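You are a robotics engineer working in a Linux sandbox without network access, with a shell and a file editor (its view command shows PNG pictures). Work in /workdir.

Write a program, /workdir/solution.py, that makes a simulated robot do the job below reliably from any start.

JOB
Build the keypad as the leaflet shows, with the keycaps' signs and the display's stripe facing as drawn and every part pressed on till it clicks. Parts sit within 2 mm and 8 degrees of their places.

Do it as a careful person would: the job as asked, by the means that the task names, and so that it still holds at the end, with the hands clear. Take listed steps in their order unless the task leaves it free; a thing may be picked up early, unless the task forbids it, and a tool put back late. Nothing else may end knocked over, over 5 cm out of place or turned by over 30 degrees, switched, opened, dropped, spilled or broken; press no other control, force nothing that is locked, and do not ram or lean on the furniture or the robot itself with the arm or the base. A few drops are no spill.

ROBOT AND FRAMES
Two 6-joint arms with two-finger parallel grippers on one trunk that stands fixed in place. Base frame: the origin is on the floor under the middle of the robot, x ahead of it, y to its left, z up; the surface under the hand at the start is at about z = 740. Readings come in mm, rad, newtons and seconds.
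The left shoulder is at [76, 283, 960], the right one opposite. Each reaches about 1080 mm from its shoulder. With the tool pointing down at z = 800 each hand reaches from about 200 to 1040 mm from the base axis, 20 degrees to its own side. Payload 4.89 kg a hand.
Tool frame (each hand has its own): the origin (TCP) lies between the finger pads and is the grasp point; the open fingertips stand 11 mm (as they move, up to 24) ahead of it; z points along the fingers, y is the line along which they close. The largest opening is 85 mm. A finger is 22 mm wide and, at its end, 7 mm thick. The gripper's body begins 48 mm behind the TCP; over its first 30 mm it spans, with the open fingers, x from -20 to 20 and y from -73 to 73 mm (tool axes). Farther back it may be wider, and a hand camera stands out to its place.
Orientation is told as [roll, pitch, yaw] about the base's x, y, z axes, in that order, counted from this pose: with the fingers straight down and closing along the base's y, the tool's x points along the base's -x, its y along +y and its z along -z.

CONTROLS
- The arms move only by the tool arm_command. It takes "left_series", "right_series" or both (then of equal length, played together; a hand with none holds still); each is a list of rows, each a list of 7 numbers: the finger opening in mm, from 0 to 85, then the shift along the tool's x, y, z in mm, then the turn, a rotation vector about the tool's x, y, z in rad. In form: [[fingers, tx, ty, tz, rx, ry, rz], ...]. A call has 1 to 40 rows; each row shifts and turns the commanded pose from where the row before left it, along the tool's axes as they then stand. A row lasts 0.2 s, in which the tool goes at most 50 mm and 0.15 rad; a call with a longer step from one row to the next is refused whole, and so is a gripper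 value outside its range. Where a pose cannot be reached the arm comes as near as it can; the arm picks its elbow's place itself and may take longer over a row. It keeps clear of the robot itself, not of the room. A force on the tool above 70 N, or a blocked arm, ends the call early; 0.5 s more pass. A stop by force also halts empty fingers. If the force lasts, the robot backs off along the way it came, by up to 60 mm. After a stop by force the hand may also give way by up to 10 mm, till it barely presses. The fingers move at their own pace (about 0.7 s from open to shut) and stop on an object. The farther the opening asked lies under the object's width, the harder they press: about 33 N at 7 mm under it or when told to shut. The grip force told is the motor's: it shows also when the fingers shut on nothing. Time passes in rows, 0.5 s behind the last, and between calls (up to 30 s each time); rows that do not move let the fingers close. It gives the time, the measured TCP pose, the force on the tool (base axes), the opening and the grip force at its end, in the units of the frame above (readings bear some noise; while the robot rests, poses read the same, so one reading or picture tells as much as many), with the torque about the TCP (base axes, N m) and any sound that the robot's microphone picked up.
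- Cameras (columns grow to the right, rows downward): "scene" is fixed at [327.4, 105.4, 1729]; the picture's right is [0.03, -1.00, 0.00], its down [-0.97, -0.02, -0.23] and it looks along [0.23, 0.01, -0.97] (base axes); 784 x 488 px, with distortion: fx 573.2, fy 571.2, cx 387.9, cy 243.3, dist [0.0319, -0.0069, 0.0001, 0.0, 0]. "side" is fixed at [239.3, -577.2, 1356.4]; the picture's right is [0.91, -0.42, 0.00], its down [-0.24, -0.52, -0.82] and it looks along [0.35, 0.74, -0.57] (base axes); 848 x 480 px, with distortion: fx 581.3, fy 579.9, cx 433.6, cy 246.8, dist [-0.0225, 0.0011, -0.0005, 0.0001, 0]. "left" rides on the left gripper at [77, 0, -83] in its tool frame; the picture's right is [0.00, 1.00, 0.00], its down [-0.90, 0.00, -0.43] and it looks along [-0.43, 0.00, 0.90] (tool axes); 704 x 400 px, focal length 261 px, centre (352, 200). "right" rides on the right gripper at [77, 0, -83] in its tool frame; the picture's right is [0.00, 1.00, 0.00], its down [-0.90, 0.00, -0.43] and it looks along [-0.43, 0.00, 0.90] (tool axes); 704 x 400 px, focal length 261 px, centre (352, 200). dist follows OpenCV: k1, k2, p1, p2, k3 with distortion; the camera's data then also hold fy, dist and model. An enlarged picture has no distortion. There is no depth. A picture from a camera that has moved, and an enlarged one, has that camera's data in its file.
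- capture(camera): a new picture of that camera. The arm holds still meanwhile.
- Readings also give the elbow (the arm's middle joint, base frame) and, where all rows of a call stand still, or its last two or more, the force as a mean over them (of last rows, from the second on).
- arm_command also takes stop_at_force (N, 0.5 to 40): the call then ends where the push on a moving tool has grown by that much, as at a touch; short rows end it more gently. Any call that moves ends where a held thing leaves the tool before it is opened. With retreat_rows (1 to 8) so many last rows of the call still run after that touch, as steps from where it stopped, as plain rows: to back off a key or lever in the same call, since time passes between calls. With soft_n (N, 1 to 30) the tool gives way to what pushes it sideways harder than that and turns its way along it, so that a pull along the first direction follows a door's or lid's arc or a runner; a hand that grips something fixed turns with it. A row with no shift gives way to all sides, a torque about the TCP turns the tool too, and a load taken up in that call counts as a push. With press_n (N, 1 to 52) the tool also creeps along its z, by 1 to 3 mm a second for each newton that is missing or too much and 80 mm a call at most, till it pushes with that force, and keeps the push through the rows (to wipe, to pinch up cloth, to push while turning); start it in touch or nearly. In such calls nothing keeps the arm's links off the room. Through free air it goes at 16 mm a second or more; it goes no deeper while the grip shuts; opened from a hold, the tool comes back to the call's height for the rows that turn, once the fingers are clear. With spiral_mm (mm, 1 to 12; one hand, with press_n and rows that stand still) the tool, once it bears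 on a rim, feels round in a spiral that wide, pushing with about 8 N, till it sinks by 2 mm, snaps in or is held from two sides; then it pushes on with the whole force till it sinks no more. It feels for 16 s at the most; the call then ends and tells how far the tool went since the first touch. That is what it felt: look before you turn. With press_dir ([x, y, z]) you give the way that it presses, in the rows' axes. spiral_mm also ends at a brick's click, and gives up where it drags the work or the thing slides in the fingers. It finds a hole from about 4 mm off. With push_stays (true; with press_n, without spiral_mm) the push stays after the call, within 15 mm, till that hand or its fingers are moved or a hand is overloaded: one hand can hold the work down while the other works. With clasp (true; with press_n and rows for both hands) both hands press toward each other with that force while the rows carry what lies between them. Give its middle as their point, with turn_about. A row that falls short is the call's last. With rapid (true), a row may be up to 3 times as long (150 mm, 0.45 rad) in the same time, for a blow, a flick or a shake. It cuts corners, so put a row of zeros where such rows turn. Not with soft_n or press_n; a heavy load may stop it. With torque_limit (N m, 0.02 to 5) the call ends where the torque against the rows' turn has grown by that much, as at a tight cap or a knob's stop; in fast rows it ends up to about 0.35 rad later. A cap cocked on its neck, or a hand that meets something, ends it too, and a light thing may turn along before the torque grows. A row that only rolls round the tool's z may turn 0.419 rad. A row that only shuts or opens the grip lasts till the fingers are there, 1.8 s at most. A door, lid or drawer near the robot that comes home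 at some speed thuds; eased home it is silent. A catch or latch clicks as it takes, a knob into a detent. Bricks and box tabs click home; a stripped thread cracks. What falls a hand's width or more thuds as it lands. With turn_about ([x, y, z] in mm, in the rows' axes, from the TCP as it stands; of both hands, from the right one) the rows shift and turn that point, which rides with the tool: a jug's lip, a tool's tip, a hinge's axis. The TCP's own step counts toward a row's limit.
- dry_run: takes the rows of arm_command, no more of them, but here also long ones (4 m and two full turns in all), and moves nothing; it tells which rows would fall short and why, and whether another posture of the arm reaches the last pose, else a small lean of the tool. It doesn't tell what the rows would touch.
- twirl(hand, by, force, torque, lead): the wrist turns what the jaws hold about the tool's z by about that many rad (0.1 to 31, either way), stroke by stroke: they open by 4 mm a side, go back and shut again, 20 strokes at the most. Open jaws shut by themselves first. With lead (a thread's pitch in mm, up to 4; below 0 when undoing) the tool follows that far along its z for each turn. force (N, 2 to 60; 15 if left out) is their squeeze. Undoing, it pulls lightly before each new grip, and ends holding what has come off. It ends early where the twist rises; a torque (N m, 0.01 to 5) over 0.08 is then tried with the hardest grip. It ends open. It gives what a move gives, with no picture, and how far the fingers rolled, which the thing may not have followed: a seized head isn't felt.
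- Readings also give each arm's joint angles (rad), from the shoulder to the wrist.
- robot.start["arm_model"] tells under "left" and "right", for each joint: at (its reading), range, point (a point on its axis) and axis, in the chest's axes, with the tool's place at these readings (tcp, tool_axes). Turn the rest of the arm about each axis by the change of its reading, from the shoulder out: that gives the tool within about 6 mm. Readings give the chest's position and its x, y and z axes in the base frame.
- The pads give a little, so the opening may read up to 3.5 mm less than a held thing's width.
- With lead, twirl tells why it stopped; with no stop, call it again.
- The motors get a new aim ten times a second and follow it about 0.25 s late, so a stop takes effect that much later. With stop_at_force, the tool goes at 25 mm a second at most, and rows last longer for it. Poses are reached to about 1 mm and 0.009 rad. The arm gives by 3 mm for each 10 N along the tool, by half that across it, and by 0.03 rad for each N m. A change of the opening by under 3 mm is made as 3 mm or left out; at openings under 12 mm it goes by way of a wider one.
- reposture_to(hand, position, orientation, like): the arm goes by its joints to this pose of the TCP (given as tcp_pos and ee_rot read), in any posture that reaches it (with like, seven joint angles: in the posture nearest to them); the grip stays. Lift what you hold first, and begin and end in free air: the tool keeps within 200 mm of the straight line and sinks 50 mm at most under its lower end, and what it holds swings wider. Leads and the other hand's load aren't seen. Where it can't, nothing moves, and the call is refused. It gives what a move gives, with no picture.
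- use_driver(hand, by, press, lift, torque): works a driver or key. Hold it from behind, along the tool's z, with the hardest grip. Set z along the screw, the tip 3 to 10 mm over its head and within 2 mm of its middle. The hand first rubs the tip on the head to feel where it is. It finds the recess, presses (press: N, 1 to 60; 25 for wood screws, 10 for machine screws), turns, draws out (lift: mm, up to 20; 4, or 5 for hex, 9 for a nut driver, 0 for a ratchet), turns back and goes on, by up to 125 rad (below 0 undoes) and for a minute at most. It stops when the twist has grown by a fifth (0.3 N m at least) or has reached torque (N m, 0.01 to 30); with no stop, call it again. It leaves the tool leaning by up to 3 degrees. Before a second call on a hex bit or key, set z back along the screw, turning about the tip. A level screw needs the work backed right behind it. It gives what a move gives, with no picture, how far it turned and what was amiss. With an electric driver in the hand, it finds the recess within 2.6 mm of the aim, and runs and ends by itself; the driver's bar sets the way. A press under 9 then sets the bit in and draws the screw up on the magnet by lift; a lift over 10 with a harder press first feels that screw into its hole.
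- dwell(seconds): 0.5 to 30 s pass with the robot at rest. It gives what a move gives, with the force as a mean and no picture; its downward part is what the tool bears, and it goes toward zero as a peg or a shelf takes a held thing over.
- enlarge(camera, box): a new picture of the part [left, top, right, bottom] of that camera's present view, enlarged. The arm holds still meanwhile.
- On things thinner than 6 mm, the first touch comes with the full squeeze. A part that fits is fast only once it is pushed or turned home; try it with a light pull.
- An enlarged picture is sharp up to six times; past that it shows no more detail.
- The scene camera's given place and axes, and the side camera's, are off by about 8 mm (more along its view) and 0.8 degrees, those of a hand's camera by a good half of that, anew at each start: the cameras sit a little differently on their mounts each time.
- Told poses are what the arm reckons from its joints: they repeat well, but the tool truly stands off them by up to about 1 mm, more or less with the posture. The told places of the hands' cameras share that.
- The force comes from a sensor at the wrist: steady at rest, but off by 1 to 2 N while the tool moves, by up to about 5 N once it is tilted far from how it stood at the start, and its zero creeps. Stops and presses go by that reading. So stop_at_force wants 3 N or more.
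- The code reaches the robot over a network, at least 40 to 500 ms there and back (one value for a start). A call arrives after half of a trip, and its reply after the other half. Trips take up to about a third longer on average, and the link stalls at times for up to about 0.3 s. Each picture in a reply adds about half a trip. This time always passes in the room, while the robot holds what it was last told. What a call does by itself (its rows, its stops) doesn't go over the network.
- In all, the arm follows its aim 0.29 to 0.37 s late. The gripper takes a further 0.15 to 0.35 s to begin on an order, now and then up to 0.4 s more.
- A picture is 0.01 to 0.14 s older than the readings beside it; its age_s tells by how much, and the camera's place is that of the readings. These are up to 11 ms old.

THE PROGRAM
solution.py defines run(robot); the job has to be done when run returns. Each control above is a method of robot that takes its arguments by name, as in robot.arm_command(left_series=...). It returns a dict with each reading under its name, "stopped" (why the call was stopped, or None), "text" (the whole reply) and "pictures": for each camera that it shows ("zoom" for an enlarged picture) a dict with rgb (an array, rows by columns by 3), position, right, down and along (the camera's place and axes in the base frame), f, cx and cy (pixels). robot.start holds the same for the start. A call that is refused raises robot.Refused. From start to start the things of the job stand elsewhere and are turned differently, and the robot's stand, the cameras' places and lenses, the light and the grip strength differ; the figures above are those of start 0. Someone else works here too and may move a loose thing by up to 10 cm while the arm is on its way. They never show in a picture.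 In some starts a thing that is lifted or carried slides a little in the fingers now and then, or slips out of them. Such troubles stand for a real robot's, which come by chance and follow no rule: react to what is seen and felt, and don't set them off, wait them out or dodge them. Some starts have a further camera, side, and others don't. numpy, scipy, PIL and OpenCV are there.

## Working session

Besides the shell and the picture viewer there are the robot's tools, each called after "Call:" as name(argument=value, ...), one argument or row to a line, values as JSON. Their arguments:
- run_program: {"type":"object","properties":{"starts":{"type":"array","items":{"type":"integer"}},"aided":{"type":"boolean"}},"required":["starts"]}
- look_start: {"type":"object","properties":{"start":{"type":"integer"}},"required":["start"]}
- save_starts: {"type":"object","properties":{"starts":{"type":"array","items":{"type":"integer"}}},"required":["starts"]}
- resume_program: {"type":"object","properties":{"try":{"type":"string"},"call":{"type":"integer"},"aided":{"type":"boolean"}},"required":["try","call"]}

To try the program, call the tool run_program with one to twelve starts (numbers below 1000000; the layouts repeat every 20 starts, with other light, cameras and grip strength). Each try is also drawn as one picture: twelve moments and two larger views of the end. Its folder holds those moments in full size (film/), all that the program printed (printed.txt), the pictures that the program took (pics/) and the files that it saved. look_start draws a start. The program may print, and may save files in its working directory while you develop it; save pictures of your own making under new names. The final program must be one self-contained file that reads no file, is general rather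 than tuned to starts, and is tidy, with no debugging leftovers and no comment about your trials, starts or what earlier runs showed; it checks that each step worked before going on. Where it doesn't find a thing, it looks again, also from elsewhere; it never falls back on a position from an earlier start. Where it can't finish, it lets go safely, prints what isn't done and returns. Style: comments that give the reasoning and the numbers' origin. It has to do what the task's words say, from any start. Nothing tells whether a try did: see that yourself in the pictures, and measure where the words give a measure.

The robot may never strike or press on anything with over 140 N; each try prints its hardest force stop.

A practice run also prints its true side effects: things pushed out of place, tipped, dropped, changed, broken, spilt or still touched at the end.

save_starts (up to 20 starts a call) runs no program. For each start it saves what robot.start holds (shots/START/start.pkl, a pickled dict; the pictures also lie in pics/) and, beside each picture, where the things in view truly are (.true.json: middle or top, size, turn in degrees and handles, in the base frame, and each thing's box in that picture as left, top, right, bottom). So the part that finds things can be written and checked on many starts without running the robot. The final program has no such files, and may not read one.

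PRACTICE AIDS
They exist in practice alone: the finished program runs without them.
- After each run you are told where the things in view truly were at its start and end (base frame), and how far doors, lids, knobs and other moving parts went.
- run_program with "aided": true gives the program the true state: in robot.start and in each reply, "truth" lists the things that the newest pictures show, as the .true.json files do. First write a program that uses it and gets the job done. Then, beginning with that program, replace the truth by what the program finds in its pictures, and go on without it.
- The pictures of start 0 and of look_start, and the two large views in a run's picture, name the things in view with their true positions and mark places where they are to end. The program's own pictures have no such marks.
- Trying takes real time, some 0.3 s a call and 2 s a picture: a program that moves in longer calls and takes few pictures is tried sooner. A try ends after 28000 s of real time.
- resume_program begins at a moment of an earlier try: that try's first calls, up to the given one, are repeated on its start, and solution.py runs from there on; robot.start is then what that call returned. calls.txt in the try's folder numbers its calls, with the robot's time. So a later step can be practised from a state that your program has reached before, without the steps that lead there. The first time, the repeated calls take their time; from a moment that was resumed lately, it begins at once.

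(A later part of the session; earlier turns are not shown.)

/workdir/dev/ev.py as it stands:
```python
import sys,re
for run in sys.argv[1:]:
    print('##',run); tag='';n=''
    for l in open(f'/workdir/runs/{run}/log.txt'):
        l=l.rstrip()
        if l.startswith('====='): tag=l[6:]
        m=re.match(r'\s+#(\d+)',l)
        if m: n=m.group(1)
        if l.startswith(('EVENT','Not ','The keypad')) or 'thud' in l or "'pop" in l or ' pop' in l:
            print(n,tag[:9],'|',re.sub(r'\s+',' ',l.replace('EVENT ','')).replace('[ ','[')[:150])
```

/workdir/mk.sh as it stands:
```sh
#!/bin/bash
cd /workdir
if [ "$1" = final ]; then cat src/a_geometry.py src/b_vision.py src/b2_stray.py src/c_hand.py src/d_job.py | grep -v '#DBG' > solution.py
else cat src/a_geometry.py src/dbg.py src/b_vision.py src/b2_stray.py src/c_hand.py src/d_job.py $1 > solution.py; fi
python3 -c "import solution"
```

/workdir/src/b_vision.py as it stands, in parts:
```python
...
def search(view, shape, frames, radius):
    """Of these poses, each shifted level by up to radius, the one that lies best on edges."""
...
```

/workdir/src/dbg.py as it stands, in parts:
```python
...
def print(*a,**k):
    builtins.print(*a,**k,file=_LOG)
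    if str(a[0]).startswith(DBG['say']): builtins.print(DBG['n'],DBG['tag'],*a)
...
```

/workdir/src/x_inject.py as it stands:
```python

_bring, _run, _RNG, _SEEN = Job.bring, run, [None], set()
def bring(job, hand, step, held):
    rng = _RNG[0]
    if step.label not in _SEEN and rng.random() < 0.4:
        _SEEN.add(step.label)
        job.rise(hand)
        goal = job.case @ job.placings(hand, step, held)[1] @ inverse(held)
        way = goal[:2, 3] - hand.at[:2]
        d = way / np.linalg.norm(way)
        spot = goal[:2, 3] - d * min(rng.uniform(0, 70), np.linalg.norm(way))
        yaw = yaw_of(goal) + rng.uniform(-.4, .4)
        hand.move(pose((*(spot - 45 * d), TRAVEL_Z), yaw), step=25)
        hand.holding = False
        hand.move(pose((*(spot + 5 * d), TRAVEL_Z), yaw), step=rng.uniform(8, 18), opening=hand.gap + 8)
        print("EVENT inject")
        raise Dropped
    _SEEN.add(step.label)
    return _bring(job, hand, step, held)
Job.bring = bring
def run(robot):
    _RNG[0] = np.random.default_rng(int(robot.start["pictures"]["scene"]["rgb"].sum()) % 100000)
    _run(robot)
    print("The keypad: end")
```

Call:
run_program(
  starts=[1,2],
)

```text
start 1: the program ran to its end; ended at 1982 s after 1135 calls; force stops 0; side effects: none; picture: runs/022_start1/film.png
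truly, at the start (base frame, mm): keypad case middle [543.0, 113.0, 756.0], turned -88.0 degrees; key switch middle [596.0, 391.0, 748.0], turned -116.0 degrees; key switch middle [436.0, 10.0, 748.0], turned -151.0 degrees; key switch middle [451.0, 248.0, 748.0], turned 124.0 degrees; key switch middle [634.0, 5.0, 748.0], turned 78.0 degrees; key switch middle [393.0, 185.0, 748.0], turned -141.0 degrees; key switch middle [594.0, 219.0, 748.0], turned 56.0 degrees; key switch middle [544.0, -60.0, 748.0], turned 162.0 degrees; key switch middle [649.0, -77.0, 748.0], turned 20.0 degrees; red keycap middle [661.0, -129.0, 745.0], turned -121.0 degrees; yellow keycap middle [740.0, -116.0, 745.0], turned -31.0 degrees; white keycap middle [676.0, 282.0, 745.0], turned -15.0 degrees; purple keycap middle [687.0, 98.0, 745.0], turned 126.0 degrees; blue keycap middle [375.0, -65.0, 745.0], turned 125.0 degrees; orange keycap middle [336.0, 56.0, 745.0], turned 133.0 degrees; green keycap middle [569.0, 2.0, 745.0], turned 176.0 degrees
truly, at the end (base frame, mm): keypad case middle [536.0, 111.0, 756.0], turned -90.0 degrees; key switch middle [500.0, 70.0, 763.0], turned 2.0 degrees; key switch middle [528.0, 124.0, 763.0], turned -90.0 degrees; key switch middle [500.0, 124.0, 763.0], turned 1.0 degrees; key switch middle [528.0, 151.0, 763.0], turned -179.0 degrees; key switch middle [500.0, 97.0, 763.0], turned 1.0 degrees; key switch middle [500.0, 151.0, 763.0], turned 90.0 degrees; key switch middle [528.0, 97.0, 763.0], turned 1.0 degrees; key switch middle [528.0, 70.0, 763.0], turned 0.0 degrees; red keycap middle [528.0, 151.0, 771.0], turned -179.0 degrees; yellow keycap middle [528.0, 124.0, 771.0], turned -89.0 degrees; white keycap middle [528.0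, 97.0, 771.0], turned -90.0 degrees; purple keycap middle [528.0, 70.0, 771.0], turned 90.0 degrees; blue keycap middle [500.0, 151.0, 771.0], turned -89.0 degrees; orange keycap middle [500.0, 124.0, 771.0], turned -90.0 degrees; green keycap middle [500.0, 97.0, 771.0], turned -90.0 degrees
1135 right knob The keypad: end

start 2: the program ran to its end; ended at 1546 s after 960 calls; force stops 0; side effects: none; picture: runs/022_start2/film.png
truly, at the start (base frame, mm): keypad case middle [539.0, 189.0, 756.0], turned -74.0 degrees; key switch middle [724.0, 5.0, 748.0], turned -13.0 degrees; key switch middle [599.0, 41.0, 748.0], turned -10.0 degrees; key switch middle [748.0, 138.0, 748.0], turned 118.0 degrees; key switch middle [524.0, -68.0, 748.0], turned -50.0 degrees; key switch middle [783.0, -147.0, 748.0], turned -72.0 degrees; key switch middle [645.0, -163.0, 748.0], turned 86.0 degrees; key switch middle [761.0, 47.0, 748.0], turned 128.0 degrees; key switch middle [720.0, 190.0, 748.0], turned 167.0 degrees; red keycap middle [653.0, -129.0, 745.0], turned -82.0 degrees; yellow keycap middle [654.0, -321.0, 745.0], turned 104.0 degrees; white keycap middle [637.0, -269.0, 745.0], turned -93.0 degrees; purple keycap middle [680.0, -82.0, 745.0], turned -69.0 degrees; blue keycap middle [563.0, -45.0, 745.0], turned 31.0 degrees; orange keycap middle [852.0, -185.0, 745.0], turned 170.0 degrees; green keycap middle [787.0, -60.0, 745.0], turned -104.0 degrees
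truly, at the end (base frame, mm): keypad case middle [593.0, 251.0, 756.0], turned -73.0 degrees; key switch middle [546.0, 279.0, 763.0], turned -73.0 degrees; key switch middle [573.0, 287.0, 763.0], turned 107.0 degrees; key switch middle [597.0, 210.0, 763.0], turned 17.0 degrees; key switch middle [554.0, 253.0, 763.0], turned -163.0 degrees; key switch middle [570.0, 201.0, 763.0], turned 18.0 degrees; key switch middle [562.0, 227.0, 763.0], turned 107.0 degrees; key switch middle [581.0, 261.0, 763.0], turned 17.0 degrees; key switch middle [589.0, 235.0, 763.0], turned 107.0 degrees; red keycap middle [573.0, 287.0, 771.0], turned 17.0 degrees; yellow keycap middle [581.0, 261.0, 771.0], turned -73.0 degrees; white keycap middle [589.0, 235.0, 771.0], turned 107.0 degrees; purple keycap middle [597.0, 210.0, 771.0], turned -73.0 degrees; blue keycap middle [546.0, 279.0, 771.0], turned -73.0 degrees; orange keycap middle [554.0, 253.0, 771.0], turned -73.0 degrees; green keycap middle [562.0, 227.0, 771.0], turned -73.0 degrees
960 right knob The keypad: end
```

```bash
cd /workdir && python3 dev/ev.py 022_start1 022_start2
```

```text
## 022_start1
93 switch 3 | inject
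93 switch 3 | lost [538.63 41.9 790. ] case 2
105 switch 3 | examined [539.79 2.92 746.8 ] (540.2 2.6 747.3 | 1.0 -0.1 86.9) 0.57
139 switch 4 | inject
139 switch 4 | lost [547.88 56.18 789.5 ] case -11
151 switch 4 | examined [565.32 32.99 746.8 ] (563.0 30.9 747.7 | -74.5 0.1 123.0) 0.58
151 switch 4 | snatch (569.4 20.9 747.6 | 16.0 13.8 126.9) 27.2 [14.32 0. 8. -11.5 -3. 0.22 -0.4 -5.28 4.5 ]
154 switch 4 | snatch failed 19.1 [0.99 1.91 4.39]
167 switch 4 | examined [565.28 32.83 746.8 ] (562.7 30.8 747.6 | -74.6 0.0 123.1) 0.59
167 switch 4 | snatch (569.1 20.8 747.5 | 15.9 13.8 127.0) 27.5 [14.32 0. 8. -11.5 -3. 0.22 -0.44 -5.29 4.5 ]
172 switch 4 | put down (640.0 0.0 739.8 | 0.0 0.0 -90.0) 7.9 6.4
189 switch 4 | examined [641.15 -11.32 746.8 ] (641.4 -11.9 746.9 | 175.7 80.2 175.1) 0.5
189 switch 4 | snatch (645.4 -11.9 742.9 | -0.7 0.0 179.4) 2.0 [0. 65. 1.82 -4. -4. 0.66 2.89 -0.36 10. ]
195 switch 4 | put down (600.0 -60.0 739.8 | -0.0 65.0 -90.0) 3.7 11.7
212 switch 4 | examined [599.36 -73.35 746.8 ] (599.8 -73.0 747.0 | 0.3 0.5 0.2) 0.56
250 switch 5 | inject
250 switch 5 | lost [544.69 180.98 789.8 ] case 0
262 switch 5 | examined [504.6 152.98 766.61] (533.6 153.5 763.8 | -0.1 -0.8 1.7) -0.3
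270 switch 5 | examined [505.12 127.31 766.61] (534.4 126.1 762.5 | -0.3 -1.3 0.6) -0.45
278 switch 5 | examined [544.69 180.98 771.6 ] (533.5 153.9 763.8 | 0.9 0.2 1.4) -0.32
298 switch 5 | examined [575.02 124.04 766.61] (575.6 114.8 768.7 | 96.4 10.8 83.8) -0.33
306 switch 5 | examined [655.5 272.65 747. ] (655.7 273.6 747.0 | -178.0 60.5 -42.4) 0.52
306 switch 5 | snatch (651.9 277.3 748.9 | 1.1 -25.8 -44.6) 7.0 [-25.78 65. 1.5 -4. 4. 0.15 1. -3.64 10. ]
310 switch 5 | put down (420.0 120.0 740.0 | -0.0 65.0 -90.0) 8.7 14.0
327 switch 5 | examined [421.13 115.11 747. ] (420.8 116.0 747.6 | 0.0 -1.3 179.5) 0.57
384 switch 7 | inject
384 switch 7 | lost [467.94 127.73 789.7 ] case 18
396 switch 7 | examined [401.4 144.15 747. ] (400.4 144.9 746.7 | -126.9 0.0 38.9) 0.58
396 switch 7 | snatch (399.8 145.7 745.7 | -0.0 0.0 -51.1) 4.1 [0. 34.92 4. -1. -1. 0.59 5.72 -0.15 10. ]
401 switch 7 | put down (400.0 140.0 740.0 | -0.0 35.0 -90.0) 5.4 7.1
418 switch 7 | examined [400.54 139.43 747. ] (399.2 140.0 747.0 | 180.0 81.9 -90.1) 0.5
418 switch 7 | snatch (399.3 144.0 743.0 | -0.0 0.0 -90.1) 1.9 [0. 65. 1.74 -4. -4. 0.66 3.03 -0.34 10. ]
424 switch 7 | put down (400.0 140.0 740.0 | 0.0 65.0 90.0) 3.4 11.1
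441 switch 7 | examined [399.91 151.82 747. ] (399.8 152.3 747.5 | -1.0 -0.4 -89.9) 0.59
477 switch 8 | inject
477 switch 8 | lost [523.95 125.68 789.7 ] case -38
489 switch 8 | examined [590.33 314.35 747. ] (589.5 315.0 747.7 | -0.0 -0.4 -52.6) 0.55
525 display | case moved True
552 red keyca | inject
552 red keyca | lost [547.58 110.42 789.4 ] case -45
565 red keyca | examined [579.05 80.61 766.6 ] (578.0 80.3 768.7 | 177.3 42.8 -106.1) 0.88
565 red keyca | snatch (578.6 82.9 768.3 | -2.0 14.3 -104.7) 5.5 [14.32 59.5 4. -2.5 -1. 0.53 1.86 -0.17 10. ]
571 red keyca | put down (640.0 0.0 740.0 | -0.0 59.3 -90.0) 8.8 10.6
588 red keyca | examined [641.77 -2.77 747. ] (640.4 -2.3 748.8 | 91.3 0.5 178.0) 0.66
588 red keyca | snatch (640.5 1.7 745.8 | 0.5 0.0 -92.0) 1.5 [0. 65. 1.38 -4. -3. 0.6 5.61 0.01 10. ]
592 red keyca | put down (640.0 0.0 740.0 | -0.0 65.0 -90.0) 5.5 10.6
609 red keyca | examined [639.02 -6.28 747. ] (640.0 -6.0 745.7 | -0.9 0.8 -0.1) 0.91
641 yellow ke | inject
641 yellow ke | lost [538.37 113.58 790.1 ] case -54
654 yellow ke | examined [558.47 78.93 766.6 ] (557.5 79.4 768.9 | -93.0 0.2 -37.8) 0.75
654 yellow ke | snatch (559.8 82.3 773.1 | -0.2 -14.3 -127.8) 5.1 [-14.32 65. 0.71 -2.5 5. 0.16 1.79 -0.57 10. ]
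658 yellow ke | put down (640.0 0.0 740.0 | -0.0 65.0 -90.0) 12.7 11.5
675 yellow ke | examined [638.12 0.92 747. ] (639.3 1.1 745.6 | -0.9 0.3 -91.5) 0.86
732 purple ke | inject
732 purple ke | lost [562.48 76.59 790.1 ] case -30
744 purple ke | examined [633.18 11.26 747. ] (635.8 10.9 745.2 | -1.4 -1.6 -86.3) 0.88
778 blue keyc | inject
778 blue keyc | lost [490.1 133.5 789.8] case -10
791 blue keyc | examined [470.5 96.58 747. ] (469.4 97.3 749.2 | -153.0 88.2 -135.7) 0.62
791 blue keyc | snatch (462.5 95.1 745.3 | 0.8 14.3 -162.5) 6.9 [14.32 13.9 4. 8. -2. 0.37 1.82 -1.5 10. ]
795 blue keyc | put down (420.0 100.0 740.0 | 0.0 14.0 -90.0) 5.4 5.4
812 blue keyc | examined [421.76 106.59 747. ] (420.3 106.8 748.9 | 91.8 -0.7 179.8) 0.64
812 blue keyc | snatch (420.2 110.8 745.9 | -0.7 0.0 -90.2) 1.5 [0. 65. 1.4 -4. -3. 0.6 5.66 -0.04 10. ]
817 blue keyc | put down (420.0 120.0 740.0 | -0.0 65.0 -90.0) 6.2 11.3
834 blue keyc | examined [419.25 112.88 747. ] (420.6 113.4 745.3 | 0.8 -1.6 179.0) 0.86
908 black key | inject
908 black key | lost [523.67 92.18 789.9 ] case -43
920 black key | examined [544.75 107.85 766.6 ] (546.2 107.2 763.5 | 177.7 1.7 93.7) 0.17
928 black key | examined [529.83 84.5 766.6 ] (546.9 105.3 768.7 | 179.2 -87.5 -149.8) 0.35
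928 black key | snatch (548.2 106.1 773.6 | 0.0 28.6 29.4) 16.4 [28.65 29.15 4. -1. 5. 0.16 0.33 -7.5 4.5 ]
932 black key | put down (420.0 100.0 740.0 | -0.0 29.0 -90.0) 14.4 14.4
951 black key | examined [420.78 102.57 747. ] (420.0 102.8 748.7 | -91.5 1.1 0.5) 0.55
951 black key | snatch (419.9 106.8 745.7 | -1.1 0.0 -89.5) 1.5 [0. 65. 1.39 -4. -3. 0.61 5.33 -0.02 10. ]
957 black key | put down (420.0 100.0 740.0 | -0.0 65.0 -90.0) 6.7 11.3
974 black key | examined [420.04 93.62 747. ] (420.2 93.8 745.3 | 0.3 0.7 -1.4) 0.76
1008 left knob | inject
1008 left knob | lost [548.52 105.55 790.7 ] case -44
1021 left knob | examined [531.87 51.29 766.6 ] (532.2 52.8 770.8 | -95.6 -9.5 -0.5) 0.58
1021 left knob | snatch (532.1 47.5 765.3 | 0.0 14.3 -91.5) 4.4 [14.32 17.81 4. 6.5 -4. 0.6 2.96 -0.78 10. ]
1025 left knob | put down (420.0 40.0 740.0 | 0.0 18.0 -90.0) 5.3 4.6
1042 left knob | examined [425.83 45.14 747. ] (426.2 45.6 750.3 | -91.7 -24.4 -178.7) 0.7
1042 left knob | snatch (426.2 44.0 746.8 | -0.0 -14.3 90.6) 0.8 [-14.32 65. 0.64 -2.5 -3. 0.65 4.08 -0.09 10. ]
1047 left knob | put down (420.0 40.0 740.0 | -0.0 65.0 -90.0) 6.7 10.7
1064 left knob | examined [419.04 33.02 747. ] (419.3 33.3 748.1 | -0.9 0.4 54.5) 0.76
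1097 right kno | inject
1097 right kno | lost [576.03 59.45 790.5 ] case -16
1109 right kno | examined [614.19 37.9 746.8 ] (613.0 37.8 747.7 | -1.4 0.6 -100.3) 0.74
1135 right kno | The keypad: end
## 022_start2
76 switch 2 | inject
76 switch 2 | lost [588.34 255.2 788.6 ] case -51
89 switch 2 | examined [609.25 228.43 766.4 ] (610.2 227.8 767.2 | -0.5 -0.5 -84.0) 0.8
89 switch 2 | snatch (610.7 227.9 762.2 | -0.5 0.0 6.0) 0.0 [0. -0.51 0. 0.5 -5. 0.8 2.79 -1.41 10. ]
95 switch 2 | put down (600.0 120.0 739.8 | 0.0 -0.7 -90.0) 3.2 3.2
114 switch 2 | examined [599.61 121.01 746.8 ] (600.4 120.8 746.9 | -0.6 -0.3 -90.0) 0.58
218 switch 6 | inject
218 switch 6 | lost [550.13 203.56 789.5 ] case 0
231 switch 6 | examined [528.83 169.12 746.8 ] (528.0 168.9 746.2 | -179.3 59.6 20.8) 0.62
231 switch 6 | snatch (527.0 168.6 744.2 | 0.3 0.0 20.2) 4.0 [0. 28.44 4. -1. -2. 0.62 4.25 -0.17 10. ]
235 switch 6 | put down (500.0 160.0 739.8 | -0.0 28.3 -90.0) 4.5 5.9
252 switch 6 | examined [500.6 158.82 746.8 ] (499.7 159.2 746.6 | 178.8 80.6 -89.4) 0.55
252 switch 6 | snatch (499.5 163.2 742.6 | -0.2 0.0 -88.2) 1.9 [0. 65. 1.8 -4. -4. 0.66 2.74 -0.36 10. ]
256 switch 6 | put down (500.0 160.0 739.8 | -0.0 65.0 -90.0) 2.8 11.4
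273 switch 6 | examined [498.83 146.94 746.8 ] (499.7 147.0 747.4 | -0.1 0.2 -0.3) 0.63
359 display | inject
359 display | lost [625.37 253.38 789.9 ] case -25
371 display | examined [659.13 184.86 746.8 ] (653.8 181.3 756.6 | -6.5 33.8 -90.1) 0.46
371 display | snatch (653.3 178.5 749.7 | 6.0 -25.7 90.9) 1.6 [-25.78 8.14 0. -5.5 -5. 0.47 2.99 -0.17 10. ]
377 display | put down (640.0 120.0 739.8 | 0.0 7.8 -90.0) 10.5 3.4
394 display | examined [643.38 121.47 746.8 ] (640.3 113.3 746.9 | 0.3 0.2 90.2) 0.73
478 white key | inject
478 white key | lost [590.05 239.58 789.3 ] case -50
491 white key | examined [596.5 193.88 766.4 ] (597.9 196.3 765.2 | -159.0 -2.9 -0.8) 0.65
491 white key | snatch (597.9 198.8 765.2 | 2.9 0.0 -90.8) 7.9 [0. 65. 4.1 -2.5 0. 0.45 1.05 -0.34 4.5 ]
496 white key | put down (500.0 160.0 739.8 | -0.0 65.0 -90.0) 6.9 11.5
515 white key | examined [501.1 155.9 746.8] (499.5 155.2 748.2 | -91.7 -0.4 -177.7) 0.6
515 white key | snatch (499.6 151.2 745.2 | 0.4 0.0 92.3) 1.5 [0. 65. 1.4 -4. -3. 0.61 5.25 -0.04 10. ]
519 white key | put down (500.0 140.0 739.8 | -0.0 65.0 -90.0) 5.9 11.0
536 white key | examined [499.04 133.56 746.8 ] (499.3 133.4 745.1 | 0.1 0.4 0.3) 0.89
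570 purple ke | inject
570 purple ke | lost [607.08 179.69 790.7 ] case 4
583 purple ke | examined [624.94 149.44 746.8 ] (624.9 149.3 744.3 | 179.3 -0.9 -88.9) 0.88
583 purple ke | snatch (624.1 149.3 747.2 | -1.0 -25.8 1.5) 8.0 [-25.78 61.56 4. 0.5 3. 0.2 2.31 0.68 10. ]
587 purple ke | put down (500.0 140.0 739.8 | 0.0 61.6 -90.0) 7.9 10.6
604 purple ke | examined [500.84 143.23 746.8 ] (500.1 142.9 748.6 | 92.3 -0.0 178.3) 0.69
604 purple ke | snatch (500.2 146.9 745.6 | -0.0 0.0 -91.7) 1.6 [0. 65. 1.43 -4. -3. 0.6 5.82 -0.09 10. ]
610 purple ke | put down (500.0 140.0 739.8 | -0.0 65.0 -90.0) 5.9 11.4
627 purple ke | examined [498.65 134.36 746.8 ] (500.0 134.0 745.1 | 0.0 0.2 0.1) 0.93
659 blue keyc | inject
659 blue keyc | lost [547.32 262.97 790.2 ] case -16
671 blue keyc | examined [495.06 234.31 746.8 ] (495.8 233.6 745.0 | -0.2 0.2 147.9) 0.87
705 orange ke | inject
705 orange ke | lost [587.95 204.17 790.2 ] case -25
718 orange ke | examined [600.66 170.33 746.8 ] (602.1 171.1 744.6 | -0.1 -0.5 -172.7) 0.82
718 orange ke | snatch (603.1 163.1 742.6 | -0.5 0.0 -82.7) 2.6 [0. -0.1 0. 8. -2. 0.31 2.65 -2.19 10. ]
722 orange ke | put down (620.0 120.0 739.8 | 0.0 -0.4 -90.0) 4.0 3.9
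741 orange ke | examined [618.08 128.8 746.8 ] (619.8 128.4 744.8 | 0.4 -0.4 179.6) 0.95
777 green key | inject
777 green key | lost [601.21 180.57 790.3 ] case 1
790 green key | examined [629.21 143.08 746.8 ] (630.6 142.8 745.0 | -0.5 -0.2 -89.1) 0.9
852 left knob | inject
852 left knob | lost [607.8 292.48 789.4 ] case -30
865 left knob | examined [606.35 246.06 766.4 ] (606.0 248.1 774.2 | 14.0 17.7 -124.3) 0.73
865 left knob | snatch (610.4 249.4 770.2 | 0.0 -14.3 16.3) 0.2 [-14.32 8.1 0. 3.5 -5. 0.73 3.08 -0.01 10. ]
869 left knob | put down (620.0 120.0 739.8 | 0.0 8.0 -90.0) 6.9 2.1
886 left knob | examined [622.28 123.36 746.8 ] (620.6 122.7 747.6 | 0.1 0.8 31.9) 0.79
920 right kno | inject
920 right kno | lost [632.73 194.33 789. ] case -2
933 right kno | examined [631.68 161.81 746.8 ] (629.5 161.6 747.6 | -0.0 0.6 62.2) 0.8
960 right kno | The keypad: end
```

```bash
cd /workdir && ls runs/022_start1 runs/022_start1/film | head -40; cat > dev/ev2.py <<'EOF'
import sys,re,glob
for run in sorted(sum((glob.glob(f'/workdir/runs/{a}*') for a in sys.argv[1:]),[])):
    tag='';n='';lost=0;sn=0;out=[]
    for l in open(f'{run}/log.txt'):
        l=l.rstrip()
        if l.startswith('====='): tag=l[6:]
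        m=re.match(r'\s+#(\d+)',l)
        if m: n=m.group(1)
        show=l.startswith(('Not ',)) or 'thud' in l or re.search(r'HEARD.*pop',l)
        if l.startswith('EVENT'):
            w=l.split()[1]
            if w=='lost' and 'again' not in l: lost+=1
            elif w=='examined': show=float(l.split()[-1])<0.42
            elif w=='snatch': sn+=1; show='failed' in l or float(l.split(')')[1].split()[0])>9
            elif w=='top': show='pressed' in l and int(l.split()[-1])<0
            elif w not in('inject','put'): show=True
        if show: out.append(' '.join((n,tag[:9],'|',re.sub(r'\s+',' ',l.replace('EVENT ','')).replace('[ ','[')[:140])))
    print('##',run.split('/')[-1],'calls',n,'lost',lost,'snatches',sn); print('\n'.join(out))
EOF
sed -i 's/rng.random() < 0.4/rng.random() < (0.3 if step.kind is SWITCH else 0.8)/; s/rng.uniform(0, 70)/rng.uniform(0, 90)/; s/step=rng.uniform(8, 18)/step=rng.uniform(5, 14)/' src/x_inject.py && ./mk.sh src/x_inject.py
```

```text
runs/022_start1:
calls.txt
film
film.png
log.pkl
log.txt
pics
printed.txt
solution.py

runs/022_start1/film:
00_0s.png
01_53s.png
02_102s.png
03_187s.png
04_296s.png
05_463s.png
06_680s.png
07_839s.png
08_1041s.png
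09_1354s.png
10_1671s.png
11_1982s.png
```

Call:
run_program(
  starts=[3,4,5,7],
)

```text
start 3: the program ran to its end; ended at 1669 s after 1093 calls; force stops 0; side effects: none; picture: runs/023_start3/film.png
truly, at the start (base frame, mm): keypad case middle [596.0, -99.0, 756.0], turned 70.0 degrees; key switch middle [679.0, 121.0, 748.0], turned 179.0 degrees; key switch middle [635.0, 132.0, 748.0], turned 111.0 degrees; key switch middle [749.0, 76.0, 748.0], turned 83.0 degrees; key switch middle [661.0, 169.0, 748.0], turned 88.0 degrees; key switch middle [674.0, 244.0, 748.0], turned -39.0 degrees; key switch middle [525.0, 23.0, 748.0], turned -94.0 degrees; key switch middle [482.0, 46.0, 748.0], turned -99.0 degrees; key switch middle [545.0, 193.0, 748.0], turned -85.0 degrees; red keycap middle [723.0, -123.0, 745.0], turned 168.0 degrees; yellow keycap middle [453.0, -142.0, 745.0], turned -95.0 degrees; white keycap middle [601.0, -332.0, 745.0], turned -33.0 degrees; purple keycap middle [783.0, -190.0, 745.0], turned -93.0 degrees; blue keycap middle [512.0, 112.0, 745.0], turned 129.0 degrees; orange keycap middle [523.0, -261.0, 745.0], turned 3.0 degrees; green keycap middle [393.0, -97.0, 745.0], turned -141.0 degrees
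truly, at the end (base frame, mm): keypad case middle [595.0, -101.0, 756.0], turned 70.0 degrees; key switch middle [615.0, -151.0, 763.0], turned 160.0 degrees; key switch middle [617.0, -66.0, 763.0], turned -20.0 degrees; key switch middle [608.0, -91.0, 763.0], turned -20.0 degrees; key switch middle [625.0, -126.0, 763.0], turned -20.0 degrees; key switch middle [643.0, -75.0, 763.0], turned -110.0 degrees; key switch middle [589.0, -142.0, 763.0], turned -20.0 degrees; key switch middle [598.0, -116.0, 763.0], turned 160.0 degrees; key switch middle [634.0, -101.0, 763.0], turned 160.0 degrees; red keycap middle [589.0, -142.0, 771.0], turned -110.0 degrees; yellow keycap middle [598.0, -116.0, 771.0], turned 70.0 degrees; white keycap middle [608.0, -91.0, 771.0], turned 160.0 degrees; purple keycap middle [617.0, -66.0, 771.0], turned -110.0 degrees; blue keycap middle [615.0, -151.0, 771.0], turned 70.0 degrees; orange keycap middle [625.0, -126.0, 771.0], turned 70.0 degrees; green keycap middle [634.0, -101.0, 771.0], turned 70.0 degrees
1093 right knob The keypad: end

start 4: the program ran to its end; ended at 2014 s after 1128 calls; force stops 0; side effects: none; picture: runs/023_start4/film.png
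truly, at the start (base frame, mm): keypad case middle [534.0, 0.0, 756.0], turned -83.0 degrees; key switch middle [629.0, 146.0, 748.0], turned -105.0 degrees; key switch middle [406.0, 178.0, 748.0], turned 170.0 degrees; key switch middle [664.0, 231.0, 748.0], turned 91.0 degrees; key switch middle [388.0, -25.0, 748.0], turned -153.0 degrees; key switch middle [625.0, 341.0, 748.0], turned 117.0 degrees; key switch middle [653.0, 11.0, 748.0], turned -6.0 degrees; key switch middle [403.0, 96.0, 748.0], turned 162.0 degrees; key switch middle [661.0, 94.0, 748.0], turned -18.0 degrees; red keycap middle [659.0, -69.0, 745.0], turned 157.0 degrees; yellow keycap middle [564.0, -240.0, 745.0], turned 153.0 degrees; white keycap middle [520.0, -198.0, 745.0], turned -39.0 degrees; purple keycap middle [600.0, -138.0, 745.0], turned -91.0 degrees; blue keycap middle [455.0, -115.0, 745.0], turned -58.0 degrees; orange keycap middle [549.0, -321.0, 745.0], turned -93.0 degrees; green keycap middle [607.0, -300.0, 745.0], turned -52.0 degrees
truly, at the end (base frame, mm): keypad case middle [528.0, -1.0, 756.0], turned -83.0 degrees; key switch middle [487.0, 34.0, 763.0], turned -173.0 degrees; key switch middle [490.0, 8.0, 763.0], turned 97.0 degrees; key switch middle [494.0, -19.0, 763.0], turned 8.0 degrees; key switch middle [518.0, 11.0, 763.0], turned -83.0 degrees; key switch middle [497.0, -46.0, 763.0], turned 7.0 degrees; key switch middle [515.0, 38.0, 763.0], turned 97.0 degrees; key switch middle [525.0, -42.0, 763.0], turned 97.0 degrees; key switch middle [522.0, -16.0, 763.0], turned 97.0 degrees; red keycap middle [515.0, 38.0, 771.0], turned -173.0 degrees; yellow keycap middle [518.0, 11.0, 771.0], turned -83.0 degrees; white keycap middle [522.0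, -16.0, 771.0], turned 7.0 degrees; purple keycap middle [525.0, -42.0, 771.0], turned 97.0 degrees; blue keycap middle [487.0, 34.0, 771.0], turned -82.0 degrees; orange keycap middle [490.0, 8.0, 771.0], turned -83.0 degrees; green keycap middle [494.0, -19.0, 771.0], turned -82.0 degrees
1128 right knob The keypad: end

start 5: the program ran to its end; ended at 1840 s after 1132 calls; force stops 0; side effects: none; picture: runs/023_start5/film.png
truly, at the start (base frame, mm): keypad case middle [551.0, 5.0, 756.0], turned -173.0 degrees; key switch middle [474.0, -103.0, 748.0], turned -65.0 degrees; key switch middle [629.0, 105.0, 748.0], turned 13.0 degrees; key switch middle [473.0, 289.0, 748.0], turned -128.0 degrees; key switch middle [653.0, -168.0, 748.0], turned 87.0 degrees; key switch middle [652.0, 141.0, 748.0], turned 92.0 degrees; key switch middle [384.0, 145.0, 748.0], turned 17.0 degrees; key switch middle [631.0, -99.0, 748.0], turned 47.0 degrees; key switch middle [531.0, 234.0, 748.0], turned -17.0 degrees; red keycap middle [703.0, -139.0, 745.0], turned -55.0 degrees; yellow keycap middle [505.0, -293.0, 745.0], turned -166.0 degrees; white keycap middle [678.0, -81.0, 745.0], turned -9.0 degrees; purple keycap middle [448.0, -260.0, 745.0], turned -142.0 degrees; blue keycap middle [511.0, -237.0, 745.0], turned -58.0 degrees; orange keycap middle [693.0, 187.0, 745.0], turned 23.0 degrees; green keycap middle [572.0, -432.0, 745.0], turned -90.0 degrees
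truly, at the end (base frame, mm): keypad case middle [504.0, 65.0, 756.0], turned -174.0 degrees; key switch middle [544.0, 77.0, 763.0], turned -83.0 degrees; key switch middle [463.0, 68.0, 763.0], turned -174.0 degrees; key switch middle [487.0, 99.0, 763.0], turned -84.0 degrees; key switch middle [460.0, 96.0, 763.0], turned 95.0 degrees; key switch middle [541.0, 105.0, 763.0], turned 96.0 degrees; key switch middle [490.0, 71.0, 763.0], turned 6.0 degrees; key switch middle [517.0, 74.0, 763.0], turned 95.0 degrees; key switch middle [514.0, 102.0, 763.0], turned 6.0 degrees; red keycap middle [544.0, 77.0, 771.0], turned -84.0 degrees; yellow keycap middle [517.0, 74.0, 771.0], turned -172.0 degrees; white keycap middle [490.0, 71.0, 771.0], turned -173.0 degrees; purple keycap middle [463.0, 68.0, 771.0], turned -173.0 degrees; blue keycap middle [541.0, 105.0, 771.0], turned -173.0 degrees; orange keycap middle [514.0, 102.0, 771.0], turned -174.0 degrees; green keycap middle [487.0, 99.0, 771.0], turned -173.0 degrees
1132 right knob The keypad: end

start 7: the program ran to its end; ended at 2253 s after 1215 calls; force stops 0; side effects: none; picture: runs/023_start7/film.png
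truly, at the start (base frame, mm): keypad case middle [336.0, 172.0, 756.0], turned 168.0 degrees; key switch middle [594.0, 66.0, 748.0], turned -161.0 degrees; key switch middle [660.0, 325.0, 748.0], turned 34.0 degrees; key switch middle [644.0, 187.0, 748.0], turned -104.0 degrees; key switch middle [586.0, 185.0, 748.0], turned 132.0 degrees; key switch middle [599.0, 126.0, 748.0], turned 141.0 degrees; key switch middle [547.0, 271.0, 748.0], turned -121.0 degrees; key switch middle [678.0, 111.0, 748.0], turned 122.0 degrees; key switch middle [518.0, -176.0, 748.0], turned -86.0 degrees; red keycap middle [531.0, -301.0, 745.0], turned 14.0 degrees; yellow keycap middle [545.0, -74.0, 745.0], turned 75.0 degrees; white keycap middle [556.0, -139.0, 745.0], turned 67.0 degrees; purple keycap middle [639.0, -19.0, 745.0], turned 76.0 degrees; blue keycap middle [694.0, -71.0, 745.0], turned 58.0 degrees; orange keycap middle [627.0, -56.0, 745.0], turned 102.0 degrees; green keycap middle [706.0, -293.0, 745.0], turned 122.0 degrees
truly, at the end (base frame, mm): keypad case middle [335.0, 172.0, 756.0], turned 168.0 degrees; key switch middle [382.0, 198.0, 763.0], turned 168.0 degrees; key switch middle [303.0, 215.0, 763.0], turned -12.0 degrees; key switch middle [356.0, 204.0, 763.0], turned -102.0 degrees; key switch middle [350.0, 177.0, 763.0], turned 168.0 degrees; key switch middle [297.0, 188.0, 763.0], turned 168.0 degrees; key switch middle [323.0, 182.0, 763.0], turned 167.0 degrees; key switch middle [329.0, 210.0, 763.0], turned 168.0 degrees; key switch middle [376.0, 171.0, 763.0], turned -102.0 degrees; red keycap middle [376.0, 171.0, 771.0], turned -12.0 degrees; yellow keycap middle [350.0, 177.0, 771.0], turned 168.0 degrees; white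 keycap middle [323.0, 182.0, 771.0], turned -12.0 degrees; purple keycap middle [297.0, 188.0, 771.0], turned 168.0 degrees; blue keycap middle [382.0, 198.0, 771.0], turned 168.0 degrees; orange keycap middle [356.0, 204.0, 771.0], turned 167.0 degrees; green keycap middle [329.0, 210.0, 771.0], turned 168.0 degrees
1213 right knob Not finished: it couldn't be gripped
1215 right knob The keypad: end
```

```bash
cd /workdir && python3 dev/ev2.py 023_
```

```text
## 023_start3 calls 1093 lost 14 snatches 12
88 switch 2 | lost again [448.46 -74.46 790.8 ]
265 switch 5 | examined [568.08 -83.17 766.81] (565.7 -93.8 765.9 | 1.6 79.7 60.9) -0.36
486 red keyca | examined [570.53 -91.53 774.3 ] (568.5 -79.9 762.4 | 0.3 -1.7 -9.0) -0.48
774 orange ke |  #774 r 11 (584.6 -179.6 789.5 | 0.1 0.0 89.7) gap 0.0 F [-0.1 0.1 -0.5] stopped in row 11 (right hand): the held thing left the tool; the c
935 black key | lost again [499.25 -20.15 786.4 ]
## 023_start4 calls 1128 lost 11 snatches 18
129 switch 3 | examined [561.01 14.07 766.41] (564.5 7.8 767.9 | -100.2 -21.0 -56.6) -0.25
555 white key | snatch (480.6 -206.0 746.5 | 0.6 -25.8 -91.0) 9.3 [-25.78 59.28 4. 2. 3. 0.2 1.51 1.64 10. ]
933 left knob | snatch (551.4 -40.4 764.8 | -1.8 0.0 -10.3) 9.2 [0. 0. 8. 3.5 -6. 0.61 2.63 -3.7 4.5 ]
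1033 right kno | snatch (504.6 -92.0 747.6 | -1.3 -25.8 -97.3) 9.7 [-25.78 60.12 4. 6.5 -5. 0.65 1.11 7.77 10. ]
1036 right kno | snatch failed 31.6 [1.22 7.27 15.68]
1049 right kno | snatch (507.1 -88.6 744.8 | 0.0 -14.3 106.8) 9.8 [-14.32 65. 8.54 -5.5 -3. 0.57 1.8 -4.78 10. ]
## 023_start5 calls 1132 lost 12 snatches 9
87 switch 2 | examined [491.81 77.21 766.61] (494.1 80.4 765.9 | -97.0 -6.6 -74.5) -0.3
95 switch 2 | examined [466.24 73.61 766.61] (467.7 76.1 765.5 | -98.5 -3.0 -74.7) -0.34
103 switch 2 | examined [548.61 36.25 771.6 ] (518.6 41.7 766.0 | -23.8 -83.0 43.3) -0.52
262 switch 5 | examined [501.29 42.02 766.71] (508.8 42.5 766.9 | 123.3 -55.0 173.0) -0.26
270 switch 5 | examined [489.37 106.56 766.71] (493.3 79.1 762.9 | 0.5 1.0 7.2) -0.4
278 switch 5 | examined [556.66 116.99 771.7 ] (546.8 85.9 762.8 | 0.1 -0.1 8.1) -0.41
371 switch 6 | examined [462.56 105.13 766.71] (466.2 75.3 762.8 | 0.0 0.9 6.9) -0.42
379 switch 6 | examined [487.76 108.41 766.71] (490.1 108.4 766.0 | -98.2 -5.8 -75.1) -0.34
387 switch 6 | examined [524.65 177.25 747.7 ] (526.5 137.4 753.9 | -48.3 -46.6 35.9) -0.74
554 red keyca | examined [507.03 38.34 774.5 ] (497.7 37.1 762.6 | -12.6 0.7 9.2) -0.7
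562 red keyca | snatch (603.3 22.2 747.3 | 4.4 -25.7 122.6) 9.4 [-25.78 62.19 4. 0.5 3. 0.2 1.07 0.77 10. ]
848 blue keyc | still on rim
## 023_start7 calls 1215 lost 10 snatches 20
60 switch 2 | take failed
107 switch 3 | examined [332.4 142.39 767.11] (340.4 136.7 767.1 | -43.0 71.0 -113.9) -0.28
115 switch 3 | examined [324.85 182.55 767.11] (351.8 176.7 763.1 | -0.2 0.1 78.3) -0.43
123 switch 3 | examined [373.61 201.43 772.1 ] (383.4 200.5 767.0 | -104.1 3.1 10.0) -0.39
143 switch 3 | examined [383.45 198.4 767.11] (385.2 198.4 765.8 | -171.7 78.3 -178.2) -0.37
151 switch 3 | examined [356.89 203.86 767.11] (384.6 201.2 765.8 | -90.5 -0.7 -3.8) -0.36
159 switch 3 | examined [342.87 138.33 767.11] (320.9 143.3 765.6 | 120.6 11.5 11.2) -0.32
167 switch 3 | examined [325.63 181.98 767.11] (351.7 176.9 763.2 | 0.6 -0.9 -101.7) -0.42
465 red keyca | examined [340.37 141.25 775. ] (339.5 137.0 766.0 | -2.1 -1.1 -11.5) -0.79
588 white key | examined [318.3 147.35 775. ] (335.8 144.3 775.8 | -107.0 -51.6 -178.9) -0.02
617 white key | snatch (482.5 146.6 747.3 | 1.8 -25.8 -0.3) 10.4 [-25.78 60.95 4. 3.5 3. 0.18 1.48 3.22 10. ]
663 white key | snatch (482.0 145.3 747.1 | 1.6 -25.8 -0.2) 10.6 [-25.78 60.64 4. 3.5 3. 0.16 1.31 3.16 10. ]
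890 green key | examined [319.33 147.77 775. ] (357.9 129.2 771.2 | -177.4 29.2 -7.3) 0.36
893 green key | snatch failed 27.9 [-3.52 -0.01 4.85]
909 green key | snatch failed 27.9 [-4.06 1.72 6.08]
925 green key | snatch failed 28.3 [-4.5 0.36 6.17]
938 green key | snatch (357.2 129.1 768.3 | 1.2 -35.0 169.9) 9.2 [-35. 53.31 4. 3.5 1. 0.33 1.47 3.03 10. ]
1099 left knob | take failed
1135 right kno | survey
1159 right kno | take failed
1161 right kno | survey
1185 right kno | take failed
1187 right kno | survey
1211 right kno | take failed
1213 right kno | Not finished: it couldn't be gripped
```

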